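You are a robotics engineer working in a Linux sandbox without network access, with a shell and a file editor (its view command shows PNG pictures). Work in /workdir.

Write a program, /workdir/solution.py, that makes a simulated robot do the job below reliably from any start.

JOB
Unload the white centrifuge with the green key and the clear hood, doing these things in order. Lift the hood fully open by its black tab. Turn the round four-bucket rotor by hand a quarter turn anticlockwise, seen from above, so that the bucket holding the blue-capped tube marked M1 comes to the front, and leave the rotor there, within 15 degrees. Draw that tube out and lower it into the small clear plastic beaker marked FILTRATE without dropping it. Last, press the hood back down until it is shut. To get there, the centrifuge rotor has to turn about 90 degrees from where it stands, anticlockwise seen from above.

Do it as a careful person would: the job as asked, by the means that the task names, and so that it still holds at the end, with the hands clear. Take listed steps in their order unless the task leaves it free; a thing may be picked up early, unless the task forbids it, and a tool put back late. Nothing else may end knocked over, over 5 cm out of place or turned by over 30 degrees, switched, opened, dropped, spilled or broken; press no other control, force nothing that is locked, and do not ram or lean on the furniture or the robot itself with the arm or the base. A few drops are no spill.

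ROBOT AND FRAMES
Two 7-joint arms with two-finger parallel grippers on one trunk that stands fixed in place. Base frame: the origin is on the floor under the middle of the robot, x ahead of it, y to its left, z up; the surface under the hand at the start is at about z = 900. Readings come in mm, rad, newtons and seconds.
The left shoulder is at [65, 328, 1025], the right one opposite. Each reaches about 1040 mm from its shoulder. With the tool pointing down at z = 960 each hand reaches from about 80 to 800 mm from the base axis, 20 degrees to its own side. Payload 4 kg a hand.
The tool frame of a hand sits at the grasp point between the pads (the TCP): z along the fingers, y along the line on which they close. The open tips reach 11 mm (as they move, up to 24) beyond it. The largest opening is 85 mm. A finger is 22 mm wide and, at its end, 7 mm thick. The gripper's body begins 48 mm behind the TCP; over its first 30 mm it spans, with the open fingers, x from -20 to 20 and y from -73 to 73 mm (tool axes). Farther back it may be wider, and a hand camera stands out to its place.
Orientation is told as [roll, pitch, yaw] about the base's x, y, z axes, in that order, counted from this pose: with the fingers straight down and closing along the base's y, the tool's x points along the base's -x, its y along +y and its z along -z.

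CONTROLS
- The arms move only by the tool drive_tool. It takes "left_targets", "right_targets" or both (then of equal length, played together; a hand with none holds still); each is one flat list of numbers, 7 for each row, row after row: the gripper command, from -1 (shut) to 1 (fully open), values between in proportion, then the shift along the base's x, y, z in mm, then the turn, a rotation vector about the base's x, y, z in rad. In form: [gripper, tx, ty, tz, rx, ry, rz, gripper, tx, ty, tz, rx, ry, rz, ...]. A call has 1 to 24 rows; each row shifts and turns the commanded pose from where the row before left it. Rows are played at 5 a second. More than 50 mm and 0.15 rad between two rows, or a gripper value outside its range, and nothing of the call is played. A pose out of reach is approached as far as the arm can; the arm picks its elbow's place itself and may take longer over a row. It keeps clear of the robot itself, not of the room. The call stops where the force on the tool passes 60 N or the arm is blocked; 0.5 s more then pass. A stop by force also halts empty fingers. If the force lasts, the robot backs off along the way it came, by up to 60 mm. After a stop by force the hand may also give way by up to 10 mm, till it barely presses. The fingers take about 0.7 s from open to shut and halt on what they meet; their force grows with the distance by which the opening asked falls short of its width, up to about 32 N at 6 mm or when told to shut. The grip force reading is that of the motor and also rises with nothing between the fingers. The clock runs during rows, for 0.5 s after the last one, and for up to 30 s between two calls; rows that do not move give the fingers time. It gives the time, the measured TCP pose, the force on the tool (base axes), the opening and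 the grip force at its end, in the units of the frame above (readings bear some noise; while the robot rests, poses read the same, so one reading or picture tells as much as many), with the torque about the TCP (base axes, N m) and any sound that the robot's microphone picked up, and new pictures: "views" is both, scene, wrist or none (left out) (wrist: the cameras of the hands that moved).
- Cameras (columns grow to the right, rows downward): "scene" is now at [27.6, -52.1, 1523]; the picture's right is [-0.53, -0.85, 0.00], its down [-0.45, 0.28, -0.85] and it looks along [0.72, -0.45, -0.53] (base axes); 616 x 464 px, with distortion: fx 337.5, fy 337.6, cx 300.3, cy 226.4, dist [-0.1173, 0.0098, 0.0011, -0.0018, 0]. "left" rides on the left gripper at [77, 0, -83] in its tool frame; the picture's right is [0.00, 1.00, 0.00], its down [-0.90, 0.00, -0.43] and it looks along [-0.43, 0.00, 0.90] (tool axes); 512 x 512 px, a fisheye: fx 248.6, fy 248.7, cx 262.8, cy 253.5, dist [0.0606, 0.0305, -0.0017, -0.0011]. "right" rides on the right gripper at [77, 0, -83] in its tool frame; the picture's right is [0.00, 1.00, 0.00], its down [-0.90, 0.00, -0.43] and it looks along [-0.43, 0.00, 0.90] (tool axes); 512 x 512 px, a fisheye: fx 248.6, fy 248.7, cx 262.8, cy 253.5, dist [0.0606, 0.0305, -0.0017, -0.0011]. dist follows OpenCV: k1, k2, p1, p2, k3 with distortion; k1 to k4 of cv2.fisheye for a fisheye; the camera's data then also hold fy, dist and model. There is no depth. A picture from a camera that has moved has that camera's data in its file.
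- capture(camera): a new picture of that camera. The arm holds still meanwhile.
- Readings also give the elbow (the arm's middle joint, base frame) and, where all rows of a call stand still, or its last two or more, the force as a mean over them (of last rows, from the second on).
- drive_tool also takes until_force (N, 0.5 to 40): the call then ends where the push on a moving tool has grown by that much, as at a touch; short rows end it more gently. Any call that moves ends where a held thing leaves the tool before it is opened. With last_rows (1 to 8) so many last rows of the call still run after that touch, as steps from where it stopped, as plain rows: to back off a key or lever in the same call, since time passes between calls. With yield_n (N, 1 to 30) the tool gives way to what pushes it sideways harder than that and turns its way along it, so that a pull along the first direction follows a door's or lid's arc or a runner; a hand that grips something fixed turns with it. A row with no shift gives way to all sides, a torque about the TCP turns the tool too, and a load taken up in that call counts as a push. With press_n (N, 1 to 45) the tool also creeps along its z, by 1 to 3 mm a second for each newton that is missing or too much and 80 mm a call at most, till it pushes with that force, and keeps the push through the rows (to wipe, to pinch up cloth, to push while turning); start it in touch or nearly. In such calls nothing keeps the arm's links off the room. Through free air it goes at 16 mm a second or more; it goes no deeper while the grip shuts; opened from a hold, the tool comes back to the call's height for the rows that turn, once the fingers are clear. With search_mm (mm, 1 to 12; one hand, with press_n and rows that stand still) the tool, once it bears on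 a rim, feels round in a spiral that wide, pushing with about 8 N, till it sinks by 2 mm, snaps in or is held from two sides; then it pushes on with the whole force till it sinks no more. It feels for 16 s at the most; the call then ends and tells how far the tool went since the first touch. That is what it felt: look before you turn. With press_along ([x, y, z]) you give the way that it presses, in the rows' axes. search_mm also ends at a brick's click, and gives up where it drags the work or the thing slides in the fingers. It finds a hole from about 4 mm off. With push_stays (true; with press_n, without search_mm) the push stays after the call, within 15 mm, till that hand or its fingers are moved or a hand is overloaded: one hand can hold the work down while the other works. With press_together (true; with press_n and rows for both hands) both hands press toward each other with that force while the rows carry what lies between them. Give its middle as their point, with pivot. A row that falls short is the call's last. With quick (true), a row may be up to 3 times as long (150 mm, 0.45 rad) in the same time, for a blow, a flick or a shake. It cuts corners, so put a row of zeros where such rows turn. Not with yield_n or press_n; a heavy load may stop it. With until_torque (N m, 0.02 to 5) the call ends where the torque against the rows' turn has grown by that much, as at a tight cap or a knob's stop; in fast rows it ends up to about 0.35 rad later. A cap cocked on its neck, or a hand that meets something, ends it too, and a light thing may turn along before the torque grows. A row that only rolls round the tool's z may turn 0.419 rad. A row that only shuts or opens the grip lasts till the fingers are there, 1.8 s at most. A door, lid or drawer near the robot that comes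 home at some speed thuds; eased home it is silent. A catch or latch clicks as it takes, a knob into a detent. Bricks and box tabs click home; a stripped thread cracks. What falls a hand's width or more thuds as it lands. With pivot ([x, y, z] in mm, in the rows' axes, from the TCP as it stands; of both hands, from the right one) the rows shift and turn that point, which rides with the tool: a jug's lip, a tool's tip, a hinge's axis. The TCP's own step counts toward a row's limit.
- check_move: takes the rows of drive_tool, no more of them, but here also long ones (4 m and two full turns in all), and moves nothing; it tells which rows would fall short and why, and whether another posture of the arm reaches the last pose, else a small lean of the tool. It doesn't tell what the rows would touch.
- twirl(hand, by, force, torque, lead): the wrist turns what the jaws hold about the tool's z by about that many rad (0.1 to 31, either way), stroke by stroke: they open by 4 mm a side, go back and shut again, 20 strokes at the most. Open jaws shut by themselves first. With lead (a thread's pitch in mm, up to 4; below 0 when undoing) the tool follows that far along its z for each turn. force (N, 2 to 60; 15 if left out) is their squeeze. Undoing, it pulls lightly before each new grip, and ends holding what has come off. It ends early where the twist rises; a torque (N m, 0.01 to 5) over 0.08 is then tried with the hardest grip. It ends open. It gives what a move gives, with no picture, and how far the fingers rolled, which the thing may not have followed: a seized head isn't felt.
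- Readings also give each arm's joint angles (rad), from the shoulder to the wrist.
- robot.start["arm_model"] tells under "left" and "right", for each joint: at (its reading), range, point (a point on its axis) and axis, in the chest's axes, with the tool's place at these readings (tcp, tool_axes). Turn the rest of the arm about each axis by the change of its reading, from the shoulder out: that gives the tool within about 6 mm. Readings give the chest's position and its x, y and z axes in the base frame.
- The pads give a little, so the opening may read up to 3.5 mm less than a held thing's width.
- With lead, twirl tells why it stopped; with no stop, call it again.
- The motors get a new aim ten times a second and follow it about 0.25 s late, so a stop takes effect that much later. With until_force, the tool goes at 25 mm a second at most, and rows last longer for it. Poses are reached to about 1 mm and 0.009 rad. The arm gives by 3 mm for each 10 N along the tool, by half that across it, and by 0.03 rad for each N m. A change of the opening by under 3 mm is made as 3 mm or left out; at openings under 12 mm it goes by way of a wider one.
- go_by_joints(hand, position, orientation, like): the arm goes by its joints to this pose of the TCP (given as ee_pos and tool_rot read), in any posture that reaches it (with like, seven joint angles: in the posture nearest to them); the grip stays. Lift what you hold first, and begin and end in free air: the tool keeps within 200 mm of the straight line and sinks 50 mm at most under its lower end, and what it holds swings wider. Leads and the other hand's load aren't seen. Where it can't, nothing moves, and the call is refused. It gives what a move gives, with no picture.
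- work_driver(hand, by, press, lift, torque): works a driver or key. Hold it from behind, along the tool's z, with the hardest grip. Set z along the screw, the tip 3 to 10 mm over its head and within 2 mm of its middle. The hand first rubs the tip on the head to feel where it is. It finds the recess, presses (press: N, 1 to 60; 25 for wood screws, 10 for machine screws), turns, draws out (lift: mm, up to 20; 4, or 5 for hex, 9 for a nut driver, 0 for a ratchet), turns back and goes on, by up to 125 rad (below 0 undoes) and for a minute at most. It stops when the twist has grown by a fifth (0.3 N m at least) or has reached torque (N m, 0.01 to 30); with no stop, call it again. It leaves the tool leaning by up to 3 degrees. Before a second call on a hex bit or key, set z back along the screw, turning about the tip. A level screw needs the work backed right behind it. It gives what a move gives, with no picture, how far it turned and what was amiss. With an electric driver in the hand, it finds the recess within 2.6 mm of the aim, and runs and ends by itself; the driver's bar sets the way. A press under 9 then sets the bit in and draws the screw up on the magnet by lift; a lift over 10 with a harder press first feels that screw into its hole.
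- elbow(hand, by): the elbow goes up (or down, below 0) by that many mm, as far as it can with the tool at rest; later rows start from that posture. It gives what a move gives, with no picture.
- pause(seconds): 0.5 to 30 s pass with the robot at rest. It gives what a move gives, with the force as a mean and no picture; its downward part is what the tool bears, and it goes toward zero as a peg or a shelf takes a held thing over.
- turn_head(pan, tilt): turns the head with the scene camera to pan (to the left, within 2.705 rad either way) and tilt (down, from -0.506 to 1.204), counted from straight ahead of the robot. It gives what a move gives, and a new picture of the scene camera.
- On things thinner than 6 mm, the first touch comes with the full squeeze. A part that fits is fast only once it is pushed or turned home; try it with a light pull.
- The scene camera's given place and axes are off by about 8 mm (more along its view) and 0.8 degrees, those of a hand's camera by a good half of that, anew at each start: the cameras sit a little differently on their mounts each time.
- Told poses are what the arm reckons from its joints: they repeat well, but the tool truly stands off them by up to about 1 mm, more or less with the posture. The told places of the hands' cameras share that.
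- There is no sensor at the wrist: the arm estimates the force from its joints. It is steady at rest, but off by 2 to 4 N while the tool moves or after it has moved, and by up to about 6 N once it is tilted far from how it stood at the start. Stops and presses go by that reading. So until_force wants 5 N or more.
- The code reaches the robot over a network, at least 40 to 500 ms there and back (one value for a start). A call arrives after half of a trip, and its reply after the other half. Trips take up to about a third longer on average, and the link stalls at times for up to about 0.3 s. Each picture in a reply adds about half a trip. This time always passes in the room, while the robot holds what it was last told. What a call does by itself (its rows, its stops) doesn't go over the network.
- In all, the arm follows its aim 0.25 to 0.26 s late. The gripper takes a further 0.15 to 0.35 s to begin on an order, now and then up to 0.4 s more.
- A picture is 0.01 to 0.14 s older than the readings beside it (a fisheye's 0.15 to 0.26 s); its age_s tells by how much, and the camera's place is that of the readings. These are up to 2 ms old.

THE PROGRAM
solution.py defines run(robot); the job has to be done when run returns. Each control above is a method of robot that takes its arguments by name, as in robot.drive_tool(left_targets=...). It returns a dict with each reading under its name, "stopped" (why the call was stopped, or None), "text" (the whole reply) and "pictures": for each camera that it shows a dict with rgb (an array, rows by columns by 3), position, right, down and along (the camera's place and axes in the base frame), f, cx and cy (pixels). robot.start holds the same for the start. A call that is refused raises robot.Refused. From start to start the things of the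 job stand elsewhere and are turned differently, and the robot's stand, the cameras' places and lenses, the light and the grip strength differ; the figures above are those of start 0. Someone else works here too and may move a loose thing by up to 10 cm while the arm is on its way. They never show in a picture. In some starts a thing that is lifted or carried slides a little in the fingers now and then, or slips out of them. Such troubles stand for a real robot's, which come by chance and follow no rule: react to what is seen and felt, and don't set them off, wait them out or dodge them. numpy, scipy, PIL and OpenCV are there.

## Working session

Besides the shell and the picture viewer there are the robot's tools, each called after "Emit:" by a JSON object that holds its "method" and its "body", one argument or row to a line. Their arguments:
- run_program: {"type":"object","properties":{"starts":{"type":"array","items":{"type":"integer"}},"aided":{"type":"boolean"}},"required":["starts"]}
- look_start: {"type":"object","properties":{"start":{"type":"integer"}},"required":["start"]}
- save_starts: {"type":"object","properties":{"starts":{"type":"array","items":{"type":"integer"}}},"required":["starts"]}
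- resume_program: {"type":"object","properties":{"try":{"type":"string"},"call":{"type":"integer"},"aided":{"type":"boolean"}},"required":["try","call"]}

Start 0 reads:
time_s: 0.0
left_ee_pos: [373.9, 335.3, 1129.7]
left_tool_rot: [0.002, -0.002, 0.0]
left_wrist_force: [0.0, 0.0, 0.0]
left_moment: [0.0, 0.0, 0.0]
left_finger_gap: 85.2
left_grasp_force: 0.1
left_joint angles: [1.859, -0.527, 1.194, 1.62, 0.496, 1.714, 2.499]
left_elbow: [128.2, 526.0, 1391.1]
right_ee_pos: [373.3, -335.2, 1129.1]
right_tool_rot: [0.0, 0.0, 0.0]
right_wrist_force: [0.0, 0.0, 0.0]
right_moment: [0.0, 0.0, 0.0]
right_finger_gap: 85.2
right_grasp_force: 0.0
right_joint angles: [-1.107, 0.621, -1.93, 1.569, 0.59, 1.778, 2.382]
right_elbow: [155.0, -551.1, 1369.9]
chest position: [-0.0, -0.0, 1024.9]
chest axes: [[1.0, 0.0, 0.0], [0.0, 1.0, 0.0], [0.0, 0.0, 1.0]]
head pan, tilt: [-0.557, 0.555]
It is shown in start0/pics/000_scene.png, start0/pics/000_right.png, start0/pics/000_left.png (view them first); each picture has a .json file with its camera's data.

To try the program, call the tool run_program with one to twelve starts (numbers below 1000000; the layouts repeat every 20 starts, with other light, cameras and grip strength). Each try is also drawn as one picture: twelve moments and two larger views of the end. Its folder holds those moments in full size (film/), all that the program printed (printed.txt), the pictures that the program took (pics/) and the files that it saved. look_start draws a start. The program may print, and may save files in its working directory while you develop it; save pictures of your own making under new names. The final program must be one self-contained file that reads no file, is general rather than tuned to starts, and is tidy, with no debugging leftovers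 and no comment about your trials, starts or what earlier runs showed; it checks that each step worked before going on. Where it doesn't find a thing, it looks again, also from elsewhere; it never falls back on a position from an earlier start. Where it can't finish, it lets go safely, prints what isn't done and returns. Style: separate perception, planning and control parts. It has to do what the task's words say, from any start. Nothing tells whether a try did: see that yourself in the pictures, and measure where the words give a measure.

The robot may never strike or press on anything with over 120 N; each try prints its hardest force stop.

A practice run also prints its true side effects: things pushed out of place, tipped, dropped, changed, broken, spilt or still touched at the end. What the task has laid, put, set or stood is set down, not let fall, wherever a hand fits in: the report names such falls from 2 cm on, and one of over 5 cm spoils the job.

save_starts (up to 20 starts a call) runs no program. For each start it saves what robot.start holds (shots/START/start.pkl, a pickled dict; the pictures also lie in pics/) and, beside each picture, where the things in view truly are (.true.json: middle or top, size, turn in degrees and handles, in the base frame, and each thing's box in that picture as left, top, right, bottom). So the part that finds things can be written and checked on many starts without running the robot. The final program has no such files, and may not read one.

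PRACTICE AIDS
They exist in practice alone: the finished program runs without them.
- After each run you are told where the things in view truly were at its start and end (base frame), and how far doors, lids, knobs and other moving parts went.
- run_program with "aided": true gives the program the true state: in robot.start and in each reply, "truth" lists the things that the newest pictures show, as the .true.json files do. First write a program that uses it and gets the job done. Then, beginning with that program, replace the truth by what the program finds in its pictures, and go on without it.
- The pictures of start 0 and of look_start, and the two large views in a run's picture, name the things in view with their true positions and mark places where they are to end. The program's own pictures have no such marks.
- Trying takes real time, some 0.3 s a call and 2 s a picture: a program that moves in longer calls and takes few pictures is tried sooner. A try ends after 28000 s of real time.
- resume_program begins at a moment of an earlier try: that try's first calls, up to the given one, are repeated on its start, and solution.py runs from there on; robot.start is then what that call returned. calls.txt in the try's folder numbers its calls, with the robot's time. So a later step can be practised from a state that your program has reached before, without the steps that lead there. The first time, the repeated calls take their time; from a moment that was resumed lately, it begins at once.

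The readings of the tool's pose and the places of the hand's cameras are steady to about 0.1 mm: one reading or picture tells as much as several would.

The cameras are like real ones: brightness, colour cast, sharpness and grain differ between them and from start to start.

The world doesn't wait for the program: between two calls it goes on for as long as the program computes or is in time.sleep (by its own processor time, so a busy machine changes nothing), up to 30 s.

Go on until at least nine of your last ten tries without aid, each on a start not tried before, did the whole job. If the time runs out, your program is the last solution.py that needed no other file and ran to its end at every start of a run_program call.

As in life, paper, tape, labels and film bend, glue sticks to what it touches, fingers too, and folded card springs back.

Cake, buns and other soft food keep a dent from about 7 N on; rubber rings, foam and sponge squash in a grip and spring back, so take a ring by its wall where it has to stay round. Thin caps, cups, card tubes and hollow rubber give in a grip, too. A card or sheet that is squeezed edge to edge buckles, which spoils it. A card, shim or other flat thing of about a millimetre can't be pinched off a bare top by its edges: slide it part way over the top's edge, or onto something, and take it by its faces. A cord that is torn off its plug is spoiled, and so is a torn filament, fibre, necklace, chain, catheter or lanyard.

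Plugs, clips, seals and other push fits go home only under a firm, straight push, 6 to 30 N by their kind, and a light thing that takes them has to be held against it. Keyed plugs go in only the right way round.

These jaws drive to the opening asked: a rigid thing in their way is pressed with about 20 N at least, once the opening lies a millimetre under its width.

```bash
cd /workdir; ls -laR . | head -50; for f in start0/pics/*.json; do echo $f; cat $f; echo; done; nproc; free -g; python3 -c "import cv2, scipy, numpy; print(cv2.__version__, scipy.__version__, numpy.__version__)"; pip list 2>/dev/null
```

```text
.:
total 16
drwxr-xr-x  4 agent agent 4096 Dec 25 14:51 .
drwxr-xr-x 22 root  root  4096 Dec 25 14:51 ..
drwxr-xr-x  2 agent agent 4096 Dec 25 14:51 pics
drwxr-xr-x  3 agent agent 4096 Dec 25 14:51 start0

./pics:
total 8
drwxr-xr-x 2 agent agent 4096 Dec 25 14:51 .
drwxr-xr-x 4 agent agent 4096 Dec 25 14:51 ..

./start0:
total 12
drwxr-xr-x 3 agent agent 4096 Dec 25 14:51 .
drwxr-xr-x 4 agent agent 4096 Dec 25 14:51 ..
drwxr-xr-x 2 agent agent 4096 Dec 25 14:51 pics

./start0/pics:
total 1036
drwxr-xr-x 2 agent agent   4096 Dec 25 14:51 .
drwxr-xr-x 3 agent agent   4096 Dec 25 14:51 ..
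-rw-r--r-- 1 agent agent    271 Jan  1  1970 000_left.json
-rw-r--r-- 1 agent agent 355635 Jan  1  1970 000_left.png
-rw-r--r-- 1 agent agent    273 Jan  1  1970 000_right.json
-rw-r--r-- 1 agent agent 294606 Jan  1  1970 000_right.png
-rw-r--r-- 1 agent agent    275 Jan  1  1970 000_scene.json
-rw-r--r-- 1 agent agent 388447 Jan  1  1970 000_scene.png
start0/pics/000_left.json
{"position": [296.9, 335.8, 1213.0], "right": [-0.0001, 1.0, -0.0013], "down": [0.9017, 0.0007, 0.4325], "along": [0.4325, -0.0011, -0.9017], "f": 248.6, "cx": 262.8, "cy": 253.5, "fy": 248.7, "dist": [0.0606, 0.0305, -0.0017, -0.0011], "model": "fisheye", "age_s": 0.23}
start0/pics/000_right.json
{"position": [295.3, -335.8, 1213.0], "right": [-0.0002, 1.0, -0.0022], "down": [0.9026, 0.0012, 0.4306], "along": [0.4306, -0.0018, -0.9026], "f": 248.6, "cx": 262.8, "cy": 253.5, "fy": 248.7, "dist": [0.0606, 0.0305, -0.0017, -0.0011], "model": "fisheye", "age_s": 0.185}
start0/pics/000_scene.json
{"position": [27.6, -52.1, 1523.0], "right": [-0.5289, -0.8487, 0.0], "down": [-0.4475, 0.2789, -0.8497], "along": [0.7211, -0.4494, -0.5273], "f": 337.5, "cx": 300.3, "cy": 226.4, "fy": 337.6, "dist": [-0.1173, 0.0098, 0.0011, -0.0018, 0], "model": "radial", "age_s": 0.016}
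2
               total        used        free      shared  buff/cache   available
Mem:               3           0           3           0           0           3
Swap:              0           0           0
4.12.0 1.16.1 2.3.5
```

View /workdir/start0/pics/000_scene.png

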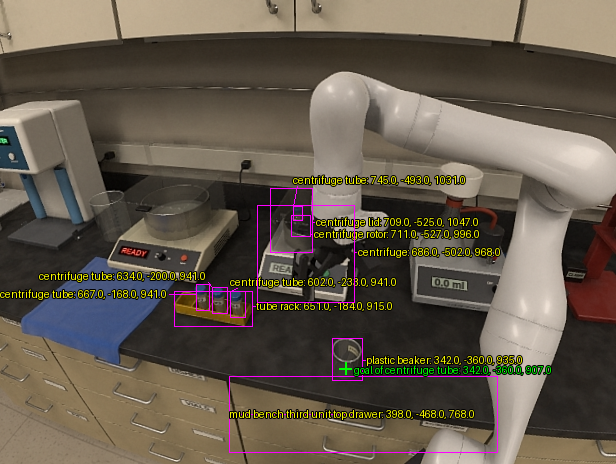

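View /workdir/start0/pics/000_right.png

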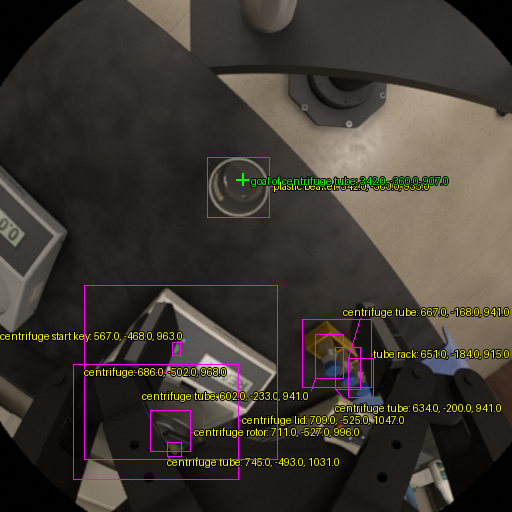

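View /workdir/start0/pics/000_left.png

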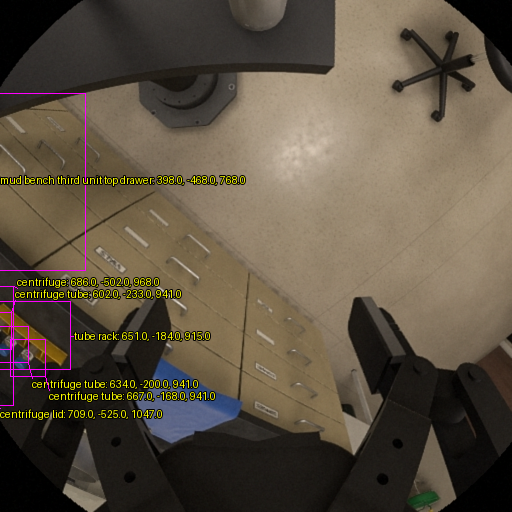

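Emit:
{"method": "save_starts", "body": {
  "starts": [0,1,2,3,4,5,6,7,8,9,10,11,12,13,14,15,16,17,18,19]
}}

```text
shots/0: start.pkl, pics/000_scene.true.json, pics/000_right.true.json, pics/000_left.true.json
shots/1: start.pkl, pics/000_scene.true.json, pics/000_right.true.json, pics/000_left.true.json
shots/2: start.pkl, pics/000_scene.true.json, pics/000_right.true.json, pics/000_left.true.json
shots/3: start.pkl, pics/000_scene.true.json, pics/000_right.true.json, pics/000_left.true.json
shots/4: start.pkl, pics/000_scene.true.json, pics/000_right.true.json, pics/000_left.true.json
shots/5: start.pkl, pics/000_scene.true.json, pics/000_right.true.json, pics/000_left.true.json
shots/6: start.pkl, pics/000_scene.true.json, pics/000_right.true.json, pics/000_left.true.json
shots/7: start.pkl, pics/000_scene.true.json, pics/000_right.true.json, pics/000_left.true.json
shots/8: start.pkl, pics/000_scene.true.json, pics/000_right.true.json, pics/000_left.true.json
shots/9: start.pkl, pics/000_scene.true.json, pics/000_right.true.json, pics/000_left.true.json
shots/10: start.pkl, pics/000_scene.true.json, pics/000_right.true.json, pics/000_left.true.json
shots/11: start.pkl, pics/000_scene.true.json, pics/000_right.true.json, pics/000_left.true.json
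shots/12: start.pkl, pics/000_scene.true.json, pics/000_right.true.json, pics/000_left.true.json
shots/13: start.pkl, pics/000_scene.true.json, pics/000_right.true.json, pics/000_left.true.json
shots/14: start.pkl, pics/000_scene.true.json, pics/000_right.true.json, pics/000_left.true.json
shots/15: start.pkl, pics/000_scene.true.json, pics/000_right.true.json, pics/000_left.true.json
shots/16: start.pkl, pics/000_scene.true.json, pics/000_right.true.json, pics/000_left.true.json
shots/17: start.pkl, pics/000_scene.true.json, pics/000_right.true.json, pics/000_left.true.json
shots/18: start.pkl, pics/000_scene.true.json, pics/000_right.true.json, pics/000_left.true.json
shots/19: start.pkl, pics/000_scene.true.json, pics/000_right.true.json, pics/000_left.true.json
```

Emit:
{"method": "look_start", "body": {
  "start": 1
}}

```text
time_s: 0.0
left_ee_pos: [373.6, 335.2, 1129.2]
left_tool_rot: [0.0, 0.0, 0.0]
left_wrist_force: [0.0, 0.0, 0.0]
left_moment: [0.0, 0.0, 0.0]
left_finger_gap: 85.1
left_grasp_force: 0.0
left_joint angles: [-1.909, -0.374, -1.342, 1.569, -0.365, 1.656, -2.59]
left_elbow: [103.0, 176.0, 1414.0]
right_ee_pos: [373.2, -335.6, 1129.1]
right_tool_rot: [-0.002, 0.0, 0.0]
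right_wrist_force: [0.0, 0.0, 0.0]
right_moment: [0.0, 0.0, 0.0]
right_finger_gap: 85.1
right_grasp_force: 0.1
right_joint angles: [2.04, -0.733, 1.047, 1.62, 0.653, 1.874, 2.236]
right_elbow: [192.9, -573.0, 1340.9]
chest position: [0.0, -0.0, 1024.6]
chest axes: [[1.0, 0.0, 0.0], [0.0, 1.0, 0.0], [0.0, 0.0, 1.0]]
pictures: runs/002_start1/pics/000_scene.png, runs/002_start1/pics/000_right.png, runs/002_start1/pics/000_left.png
```

```bash
cd /workdir; cat shots/0/pics/000_scene.true.json; echo; cat shots/0/pics/000_right.true.json; echo; python3 -c "
import pickle
s=pickle.load(open('shots/0/start.pkl','rb'))
for k,v in s.items():
    if k=='pictures':
        for c,p in v.items(): print(c,{a:(b if a!='rgb' else b.shape) for a,b in p.items()})
    else: print(k,':',v)
"; ls shots/0/pics
```

```text
{"time_s": 0.0, "things": [{"name": "centrifuge lid", "centre": [709.0, -525.0, 1047.0], "handles": [[631.0, -447.0, 1072.0]], "moves": "turns", "axis": [0.71, 0.71, 0.0], "pivot": [784.0, -600.0, 981.0], "now": -0.0, "shut_open": [0.0, 88.0], "box": [270, 188, 312, 252]}, {"name": "centrifuge rotor", "centre": [711.0, -527.0, 996.0], "moves": "turns", "axis": [0.0, 0.0, 1.0], "pivot": [711.0, -527.0, 985.0], "now": -0.0, "shut_open": [0.0, 360.0], "box": [291, 215, 310, 236]}, {"name": "centrifuge tube", "centre": [745.0, -493.0, 1031.0], "size": [27.0, 26.0, 75.0], "yaw": 45.0, "tilt": 0, "foot_top_z": [994.0, 1069.0], "box": [293, 206, 302, 220]}, {"name": "plastic beaker", "centre": [342.0, -360.0, 935.0], "size": [58.0, 55.0, 70.0], "yaw": 8.0, "tilt": 0, "foot_top_z": [900.0, 970.0], "box": [332, 338, 362, 380]}, {"name": "centrifuge start key", "centre": [567.0, -468.0, 963.0], "handles": [[565.0, -466.0, 966.0]], "moves": "slides", "axis": [0.39, -0.39, -0.83], "now":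 -0.0, "shut_open": [0.0, 3.0]}, {"name": "centrifuge tube", "centre": [602.0, -233.0, 941.0], "size": [27.0, 26.0, 75.0], "yaw": -141.0, "tilt": 0, "foot_top_z": [904.0, 979.0], "box": [230, 291, 245, 317]}, {"name": "centrifuge tube", "centre": [634.0, -200.0, 941.0], "size": [27.0, 26.0, 75.0], "yaw": -131.0, "tilt": 0, "foot_top_z": [904.0, 979.0], "box": [212, 287, 227, 313]}, {"name": "tube rack", "centre": [651.0, -184.0, 915.0], "size": [187.0, 49.0, 30.0], "yaw": -135.0, "tilt": 0, "foot_top_z": [900.0, 930.0], "box": [174, 291, 252, 326]}, {"name": "mud bench third unit top drawer", "centre": [398.0, -468.0, 768.0], "handles": [[269.0, -340.0, 812.0]], "moves": "slides", "axis": [-0.71, 0.71, 0.0], "now": 0.0, "shut_open": [0.0, 400.0], "box": [229, 376, 497, 452]}, {"name": "centrifuge tube", "centre": [667.0, -168.0, 941.0], "size": [27.0, 26.0, 75.0], "yaw": -133.0, "tilt": 0, "foot_top_z": [904.0, 979.0], "box": [196, 284, 209, 310]}, {"name": "centrifuge", "centre": [686.0, -502.0, 968.0], "size": [240.0, 300.0, 135.0], "yaw": -135.0, "tilt": 0, "foot_top_z": [900.0, 1035.0], "box": [257, 205, 354, 302]}]}
{"time_s": 0.0, "things": [{"name": "centrifuge lid", "centre": [709.0, -525.0, 1047.0], "handles": [[631.0, -447.0, 1072.0]], "moves": "turns", "axis": [0.71, 0.71, 0.0], "pivot": [784.0, -600.0, 981.0], "now": -0.0, "shut_open": [0.0, 88.0], "box": [73, 364, 238, 479]}, {"name": "centrifuge rotor", "centre": [711.0, -527.0, 996.0], "moves": "turns", "axis": [0.0, 0.0, 1.0], "pivot": [711.0, -527.0, 985.0], "now": -0.0, "shut_open": [0.0, 360.0], "box": [150, 410, 190, 451]}, {"name": "centrifuge tube", "centre": [745.0, -493.0, 1031.0], "size": [27.0, 26.0, 75.0], "yaw": 45.0, "tilt": 0, "foot_top_z": [994.0, 1069.0], "box": [167, 442, 181, 456]}, {"name":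 "plastic beaker", "centre": [342.0, -360.0, 935.0], "size": [58.0, 55.0, 70.0], "yaw": 8.0, "tilt": 0, "foot_top_z": [900.0, 970.0], "box": [207, 157, 269, 217]}, {"name": "centrifuge start key", "centre": [567.0, -468.0, 963.0], "handles": [[565.0, -466.0, 966.0]], "moves": "slides", "axis": [0.39, -0.39, -0.83], "now": -0.0, "shut_open": [0.0, 3.0], "box": [172, 342, 180, 355]}, {"name": "centrifuge tube", "centre": [602.0, -233.0, 941.0], "size": [27.0, 26.0, 75.0], "yaw": -141.0, "tilt": 0, "foot_top_z": [904.0, 979.0], "box": [315, 334, 343, 378]}, {"name": "centrifuge tube", "centre": [634.0, -200.0, 941.0], "size": [27.0, 26.0, 75.0], "yaw": -131.0, "tilt": 0, "foot_top_z": [904.0, 979.0], "box": [335, 347, 360, 389]}, {"name": "tube rack", "centre": [651.0, -184.0, 915.0], "size": [187.0, 49.0, 30.0], "yaw": -135.0, "tilt": 0, "foot_top_z": [900.0, 930.0], "box": [302, 319, 371, 387]}, {"name": "mud bench third unit top drawer", "centre": [398.0, -468.0, 768.0], "handles": [[269.0, -340.0, 812.0]], "moves": "slides", "axis": [-0.71, 0.71, 0.0], "now": 0.0, "shut_open": [0.0, 400.0]}, {"name": "centrifuge tube", "centre": [667.0, -168.0, 941.0], "size": [27.0, 26.0, 75.0], "yaw": -133.0, "tilt": 0, "foot_top_z": [904.0, 979.0], "box": [348, 358, 373, 397]}, {"name": "centrifuge", "centre": [686.0, -502.0, 968.0], "size": [240.0, 300.0, 135.0], "yaw": -135.0, "tilt": 0, "foot_top_z": [900.0, 1035.0], "box": [84, 285, 277, 459]}]}
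stopped : None
text : time_s: 0.0
left_ee_pos: [373.9, 335.3, 1129.7]
left_tool_rot: [0.002, -0.002, 0.0]
left_wrist_force: [0.0, 0.0, 0.0]
left_moment: [0.0, 0.0, 0.0]
left_finger_gap: 85.2
left_grasp_force: 0.1
left_joint angles: [1.859, -0.527, 1.194, 1.62, 0.496, 1.714, 2.499]
left_elbow: [128.2, 526.0, 1391.1]
right_ee_pos: [373.3, -335.2, 1129.1]
right_tool_rot: [0.0, 0.0, 0.0]
right_wrist_force: [0.0, 0.0, 0.0]
right_moment: [0.0, 0.0, 0.0]
right_finger_gap: 85.2
right_grasp_force: 0.0
right_joint angles: [-1.107, 0.621, -1.93, 1.569, 0.59, 1.778, 2.382]
right_elbow: [155.0, -551.1, 1369.9]
chest position: [-0.0, -0.0, 1024.9]
chest axes: [[1.0, 0.0, 0.0], [0.0, 1.0, 0.0], [0.0, 0.0, 1.0]]
head pan, tilt: [-0.557, 0.555]
time_s : 0.0
left_ee_pos : [373.9, 335.3, 1129.7]
left_tool_rot : [0.002, -0.002, 0.0]
left_wrist_force : [0.0, 0.0, 0.0]
left_moment : [0.0, 0.0, 0.0]
left_finger_gap : 85.2
left_grasp_force : 0.1
left_joint angles : [1.859, -0.527, 1.194, 1.62, 0.496, 1.714, 2.499]
left_elbow : [128.2, 526.0, 1391.1]
right_ee_pos : [373.3, -335.2, 1129.1]
right_tool_rot : [0.0, 0.0, 0.0]
right_wrist_force : [0.0, 0.0, 0.0]
right_moment : [0.0, 0.0, 0.0]
right_finger_gap : 85.2
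right_grasp_force : 0.0
right_joint angles : [-1.107, 0.621, -1.93, 1.569, 0.59, 1.778, 2.382]
right_elbow : [155.0, -551.1, 1369.9]
chest position : [-0.0, -0.0, 1024.9]
chest axes : [[1.0, 0.0, 0.0], [0.0, 1.0, 0.0], [0.0, 0.0, 1.0]]
head pan, tilt : [-0.557, 0.555]
scene {'position': array([  27.6,  -52.1, 1523. ]), 'right': array([-0.5289, -0.8487,  0.    ]), 'down': array([-0.4475,  0.2789, -0.8497]), 'along': array([ 0.7211, -0.4494, -0.5273]), 'f': 337.5, 'cx': 300.3, 'cy': 226.4, 'fy': 337.6, 'dist': array([-0.1173,  0.0098,  0.0011, -0.0018,  0.    ]), 'model': 'radial', 'age_s': 0.016, 'rgb': (464, 616, 3)}
right {'position': array([ 295.3, -335.8, 1213. ]), 'right': array([-2.0e-04,  1.0e+00, -2.2e-03]), 'down': array([0.9026, 0.0012, 0.4306]), 'along': array([ 0.4306, -0.0018, -0.9026]), 'f': 248.6, 'cx': 262.8, 'cy': 253.5, 'fy': 248.7, 'dist': array([ 0.0606,  0.0305, -0.0017, -0.0011]), 'model': 'fisheye', 'age_s': 0.185, 'rgb': (512, 512, 3)}
left {'position': array([ 296.9,  335.8, 1213. ]), 'right': array([-1.0e-04,  1.0e+00, -1.3e-03]), 'down': array([9.017e-01, 7.000e-04, 4.325e-01]), 'along': array([ 0.4325, -0.0011, -0.9017]), 'f': 248.6, 'cx': 262.8, 'cy': 253.5, 'fy': 248.7, 'dist': array([ 0.0606,  0.0305, -0.0017, -0.0011]), 'model': 'fisheye', 'age_s': 0.23, 'rgb': (512, 512, 3)}
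arm_model : {'left': {'at': [1.85965, -0.52779, 1.1945, 1.61932, 0.4948, 1.71339, 2.50018], 'range': [[-3.05433, 3.05433], [-2.19911, 2.19911], [-3.05433, 3.05433], [0.03491, 2.53073], [-3.05433, 3.05433], [-2.04204, 2.04204], [-3.05433, 3.05433]], 'point': [[60.0, 330.0, -128.4], [65.2, 328.5, 0.0], [101.4, 428.2, 181.7], [127.9, 525.6, 366.5], [289.5, 397.9, 399.3], [373.5, 335.1, 414.4], [373.6, 335.1, 246.9]], 'axis': [[0.0, 0.0, -1.0], [0.9586, -0.2848, 0.0], [0.1435, 0.4828, 0.8639], [0.5811, 0.6655, -0.4684], [0.7932, -0.592, 0.1429], [0.5979, 0.8016, 0.0018], [0.0017, 0.001, -1.0]], 'slides': [False, False, False, False, False, False, False], 'tcp': [373.9, 335.3, 104.9], 'tool_axes': [[-1.0, -0.0005, -0.0017], [-0.0005, 1.0, 0.001], [0.0017, 0.001, -1.0]]}, 'right': {'at': [-1.10619, 0.62134, -1.93033, 1.56975, 0.5901, 1.77849, 2.38185], 'range': [[-3.05433, 3.05433], [-2.19911, 2.19911], [-3.05433, 3.05433], [0.03491, 2.53073], [-3.05433, 3.05433], [-2.04204, 2.04204], [-3.05433, 3.05433]], 'point': [[60.0, -330.0, -128.4], [55.2, -332.4, 0.0], [104.4, -444.8, 171.1], [155.0, -550.9, 345.6], [298.6, -407.0, 391.9], [373.6, -335.4, 413.7], [373.4, -335.3, 246.3]], 'axis': [[0.0, 0.0, 1.0], [0.894, 0.448, 0.0], [-0.2608, 0.5204, -0.8131], [-0.6555, 0.5229, 0.5449], [-0.709, -0.6746, -0.2056], [-0.6894, 0.7244, 0.0004], [0.0007, 0.0001, 1.0]], 'slides': [False, False, False, False, False, False, False], 'tcp': [373.3, -335.3, 104.2], 'tool_axes': [[-1.0, -0.0008, 0.0007], [-0.0008, 1.0, -0.0001], [-0.0007, -0.0001, -1.0]]}}
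000_left.json
000_left.png
000_left.true.json
000_right.json
000_right.png
000_right.true.json
000_scene.json
000_scene.png
000_scene.true.json
```

```bash
cd /workdir; mkdir -p tmp; python3 -c "
import cv2, numpy as np
for b in range(0,20,6):
    ims=[cv2.imread(f'shots/{i}/pics/000_scene.png') for i in range(b,min(b+6,20))]
    for k,im in enumerate(ims): cv2.putText(im,str(b+k),(10,30),0,1,(0,255,255),2)
    while len(ims)<6: ims.append(ims[0]*0)
    cv2.imwrite(f'tmp/sc{b}.png',np.vstack([np.hstack(ims[:3]),np.hstack(ims[3:])]))
"
```

```text
(no output)
```

View /workdir/tmp/sc0.png

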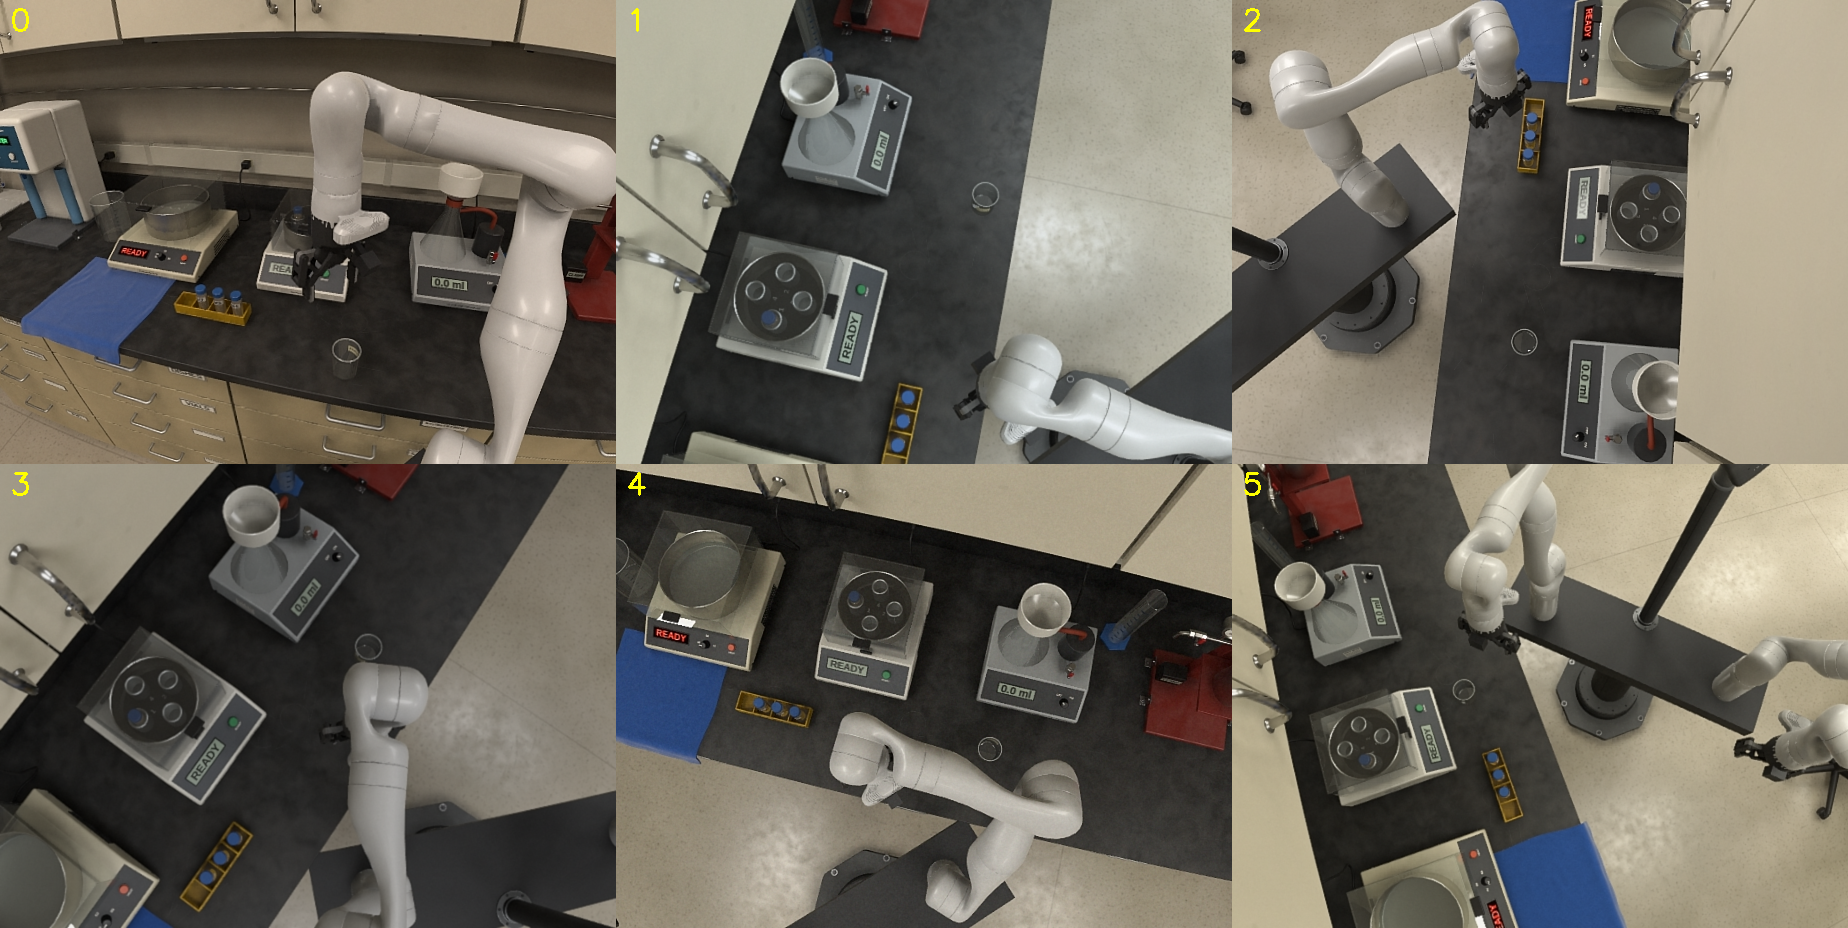

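View /workdir/tmp/sc6.png

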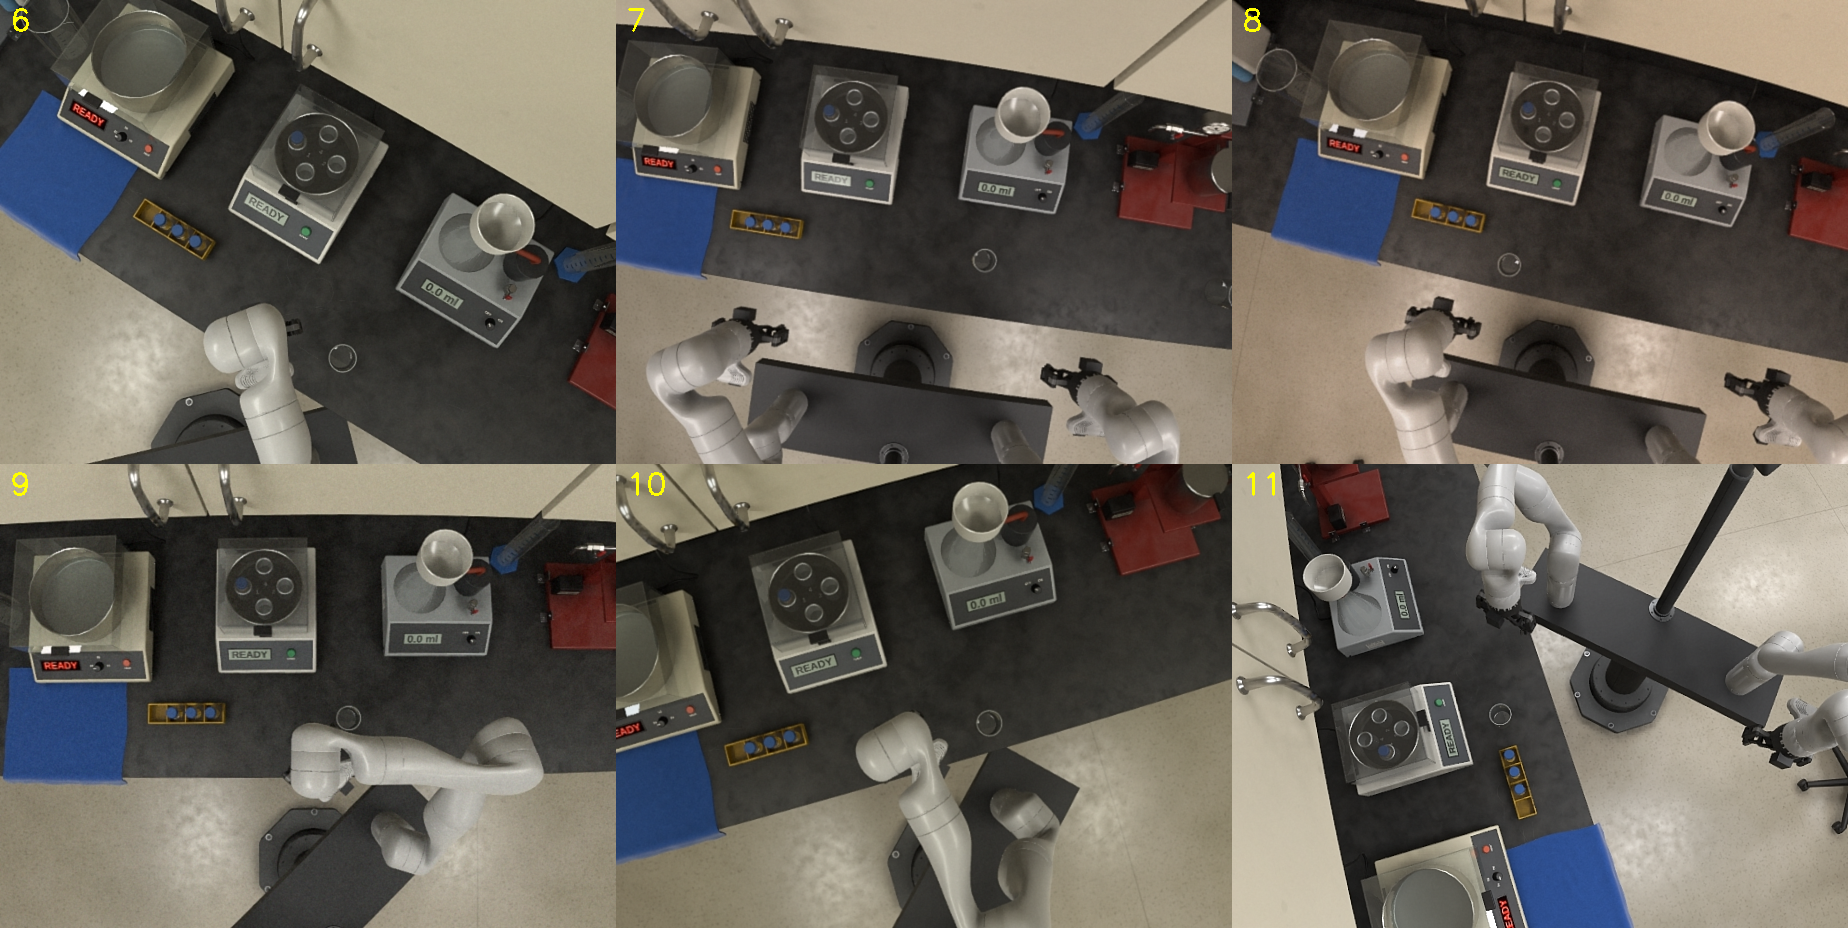

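```bash
cd /workdir; python3 -c "
import json,pickle,numpy as np
for i in range(20):
    T={}
    L=[]
    for c in ['scene','right','left']:
        for t in json.load(open(f'shots/{i}/pics/000_{c}.true.json'))['things']:
            t.pop('box',None)
            if t not in L: L.append(t)
    s=pickle.load(open(f'shots/{i}/start.pkl','rb'))
    g=lambda n:[t for t in L if t['name']==n]
    c=g('centrifuge')[0]; r=g('centrifuge rotor'); b=g('plastic beaker'); l=g('centrifuge lid')[0]
    print(i,'cen',c['centre'],c['yaw'],'rot',r[0]['centre'] if r else None,r[0]['now'] if r else None,'beak',b[0]['centre'] if b else None,b[0]['yaw'] if b else None,'tubes',[(t['centre'],t['yaw']) for t in g('centrifuge tube') if t['centre'][2]>1000],'rack',[t['centre'] for t in g('tube rack')],'head',s['head pan, tilt'], s['right_ee_pos'], s['right_joint angles'], s['chest position'], set(t['name'] for t in L)-{'centrifuge','centrifuge rotor','plastic beaker','centrifuge lid','centrifuge tube','tube rack','centrifuge start key'})
"
```

```text
0 cen [686.0, -502.0, 968.0] -135.0 rot [711.0, -527.0, 996.0] -0.0 beak [342.0, -360.0, 935.0] 8.0 tubes [([745.0, -493.0, 1031.0], 45.0)] rack [[651.0, -184.0, 915.0]] head [-0.557, 0.555] [373.3, -335.2, 1129.1] [-1.107, 0.621, -1.93, 1.569, 0.59, 1.778, 2.382] [-0.0, -0.0, 1024.9] {'mud bench third unit top drawer'}Traceback (most recent call last):
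  File "<string>", line 12, in <module>
    c=g('centrifuge')[0]; r=g('centrifuge rotor'); b=g('plastic beaker'); l=g('centrifuge lid')[0]
      ~~~~~~~~~~~~~~~^^^
IndexError: list index out of range
```

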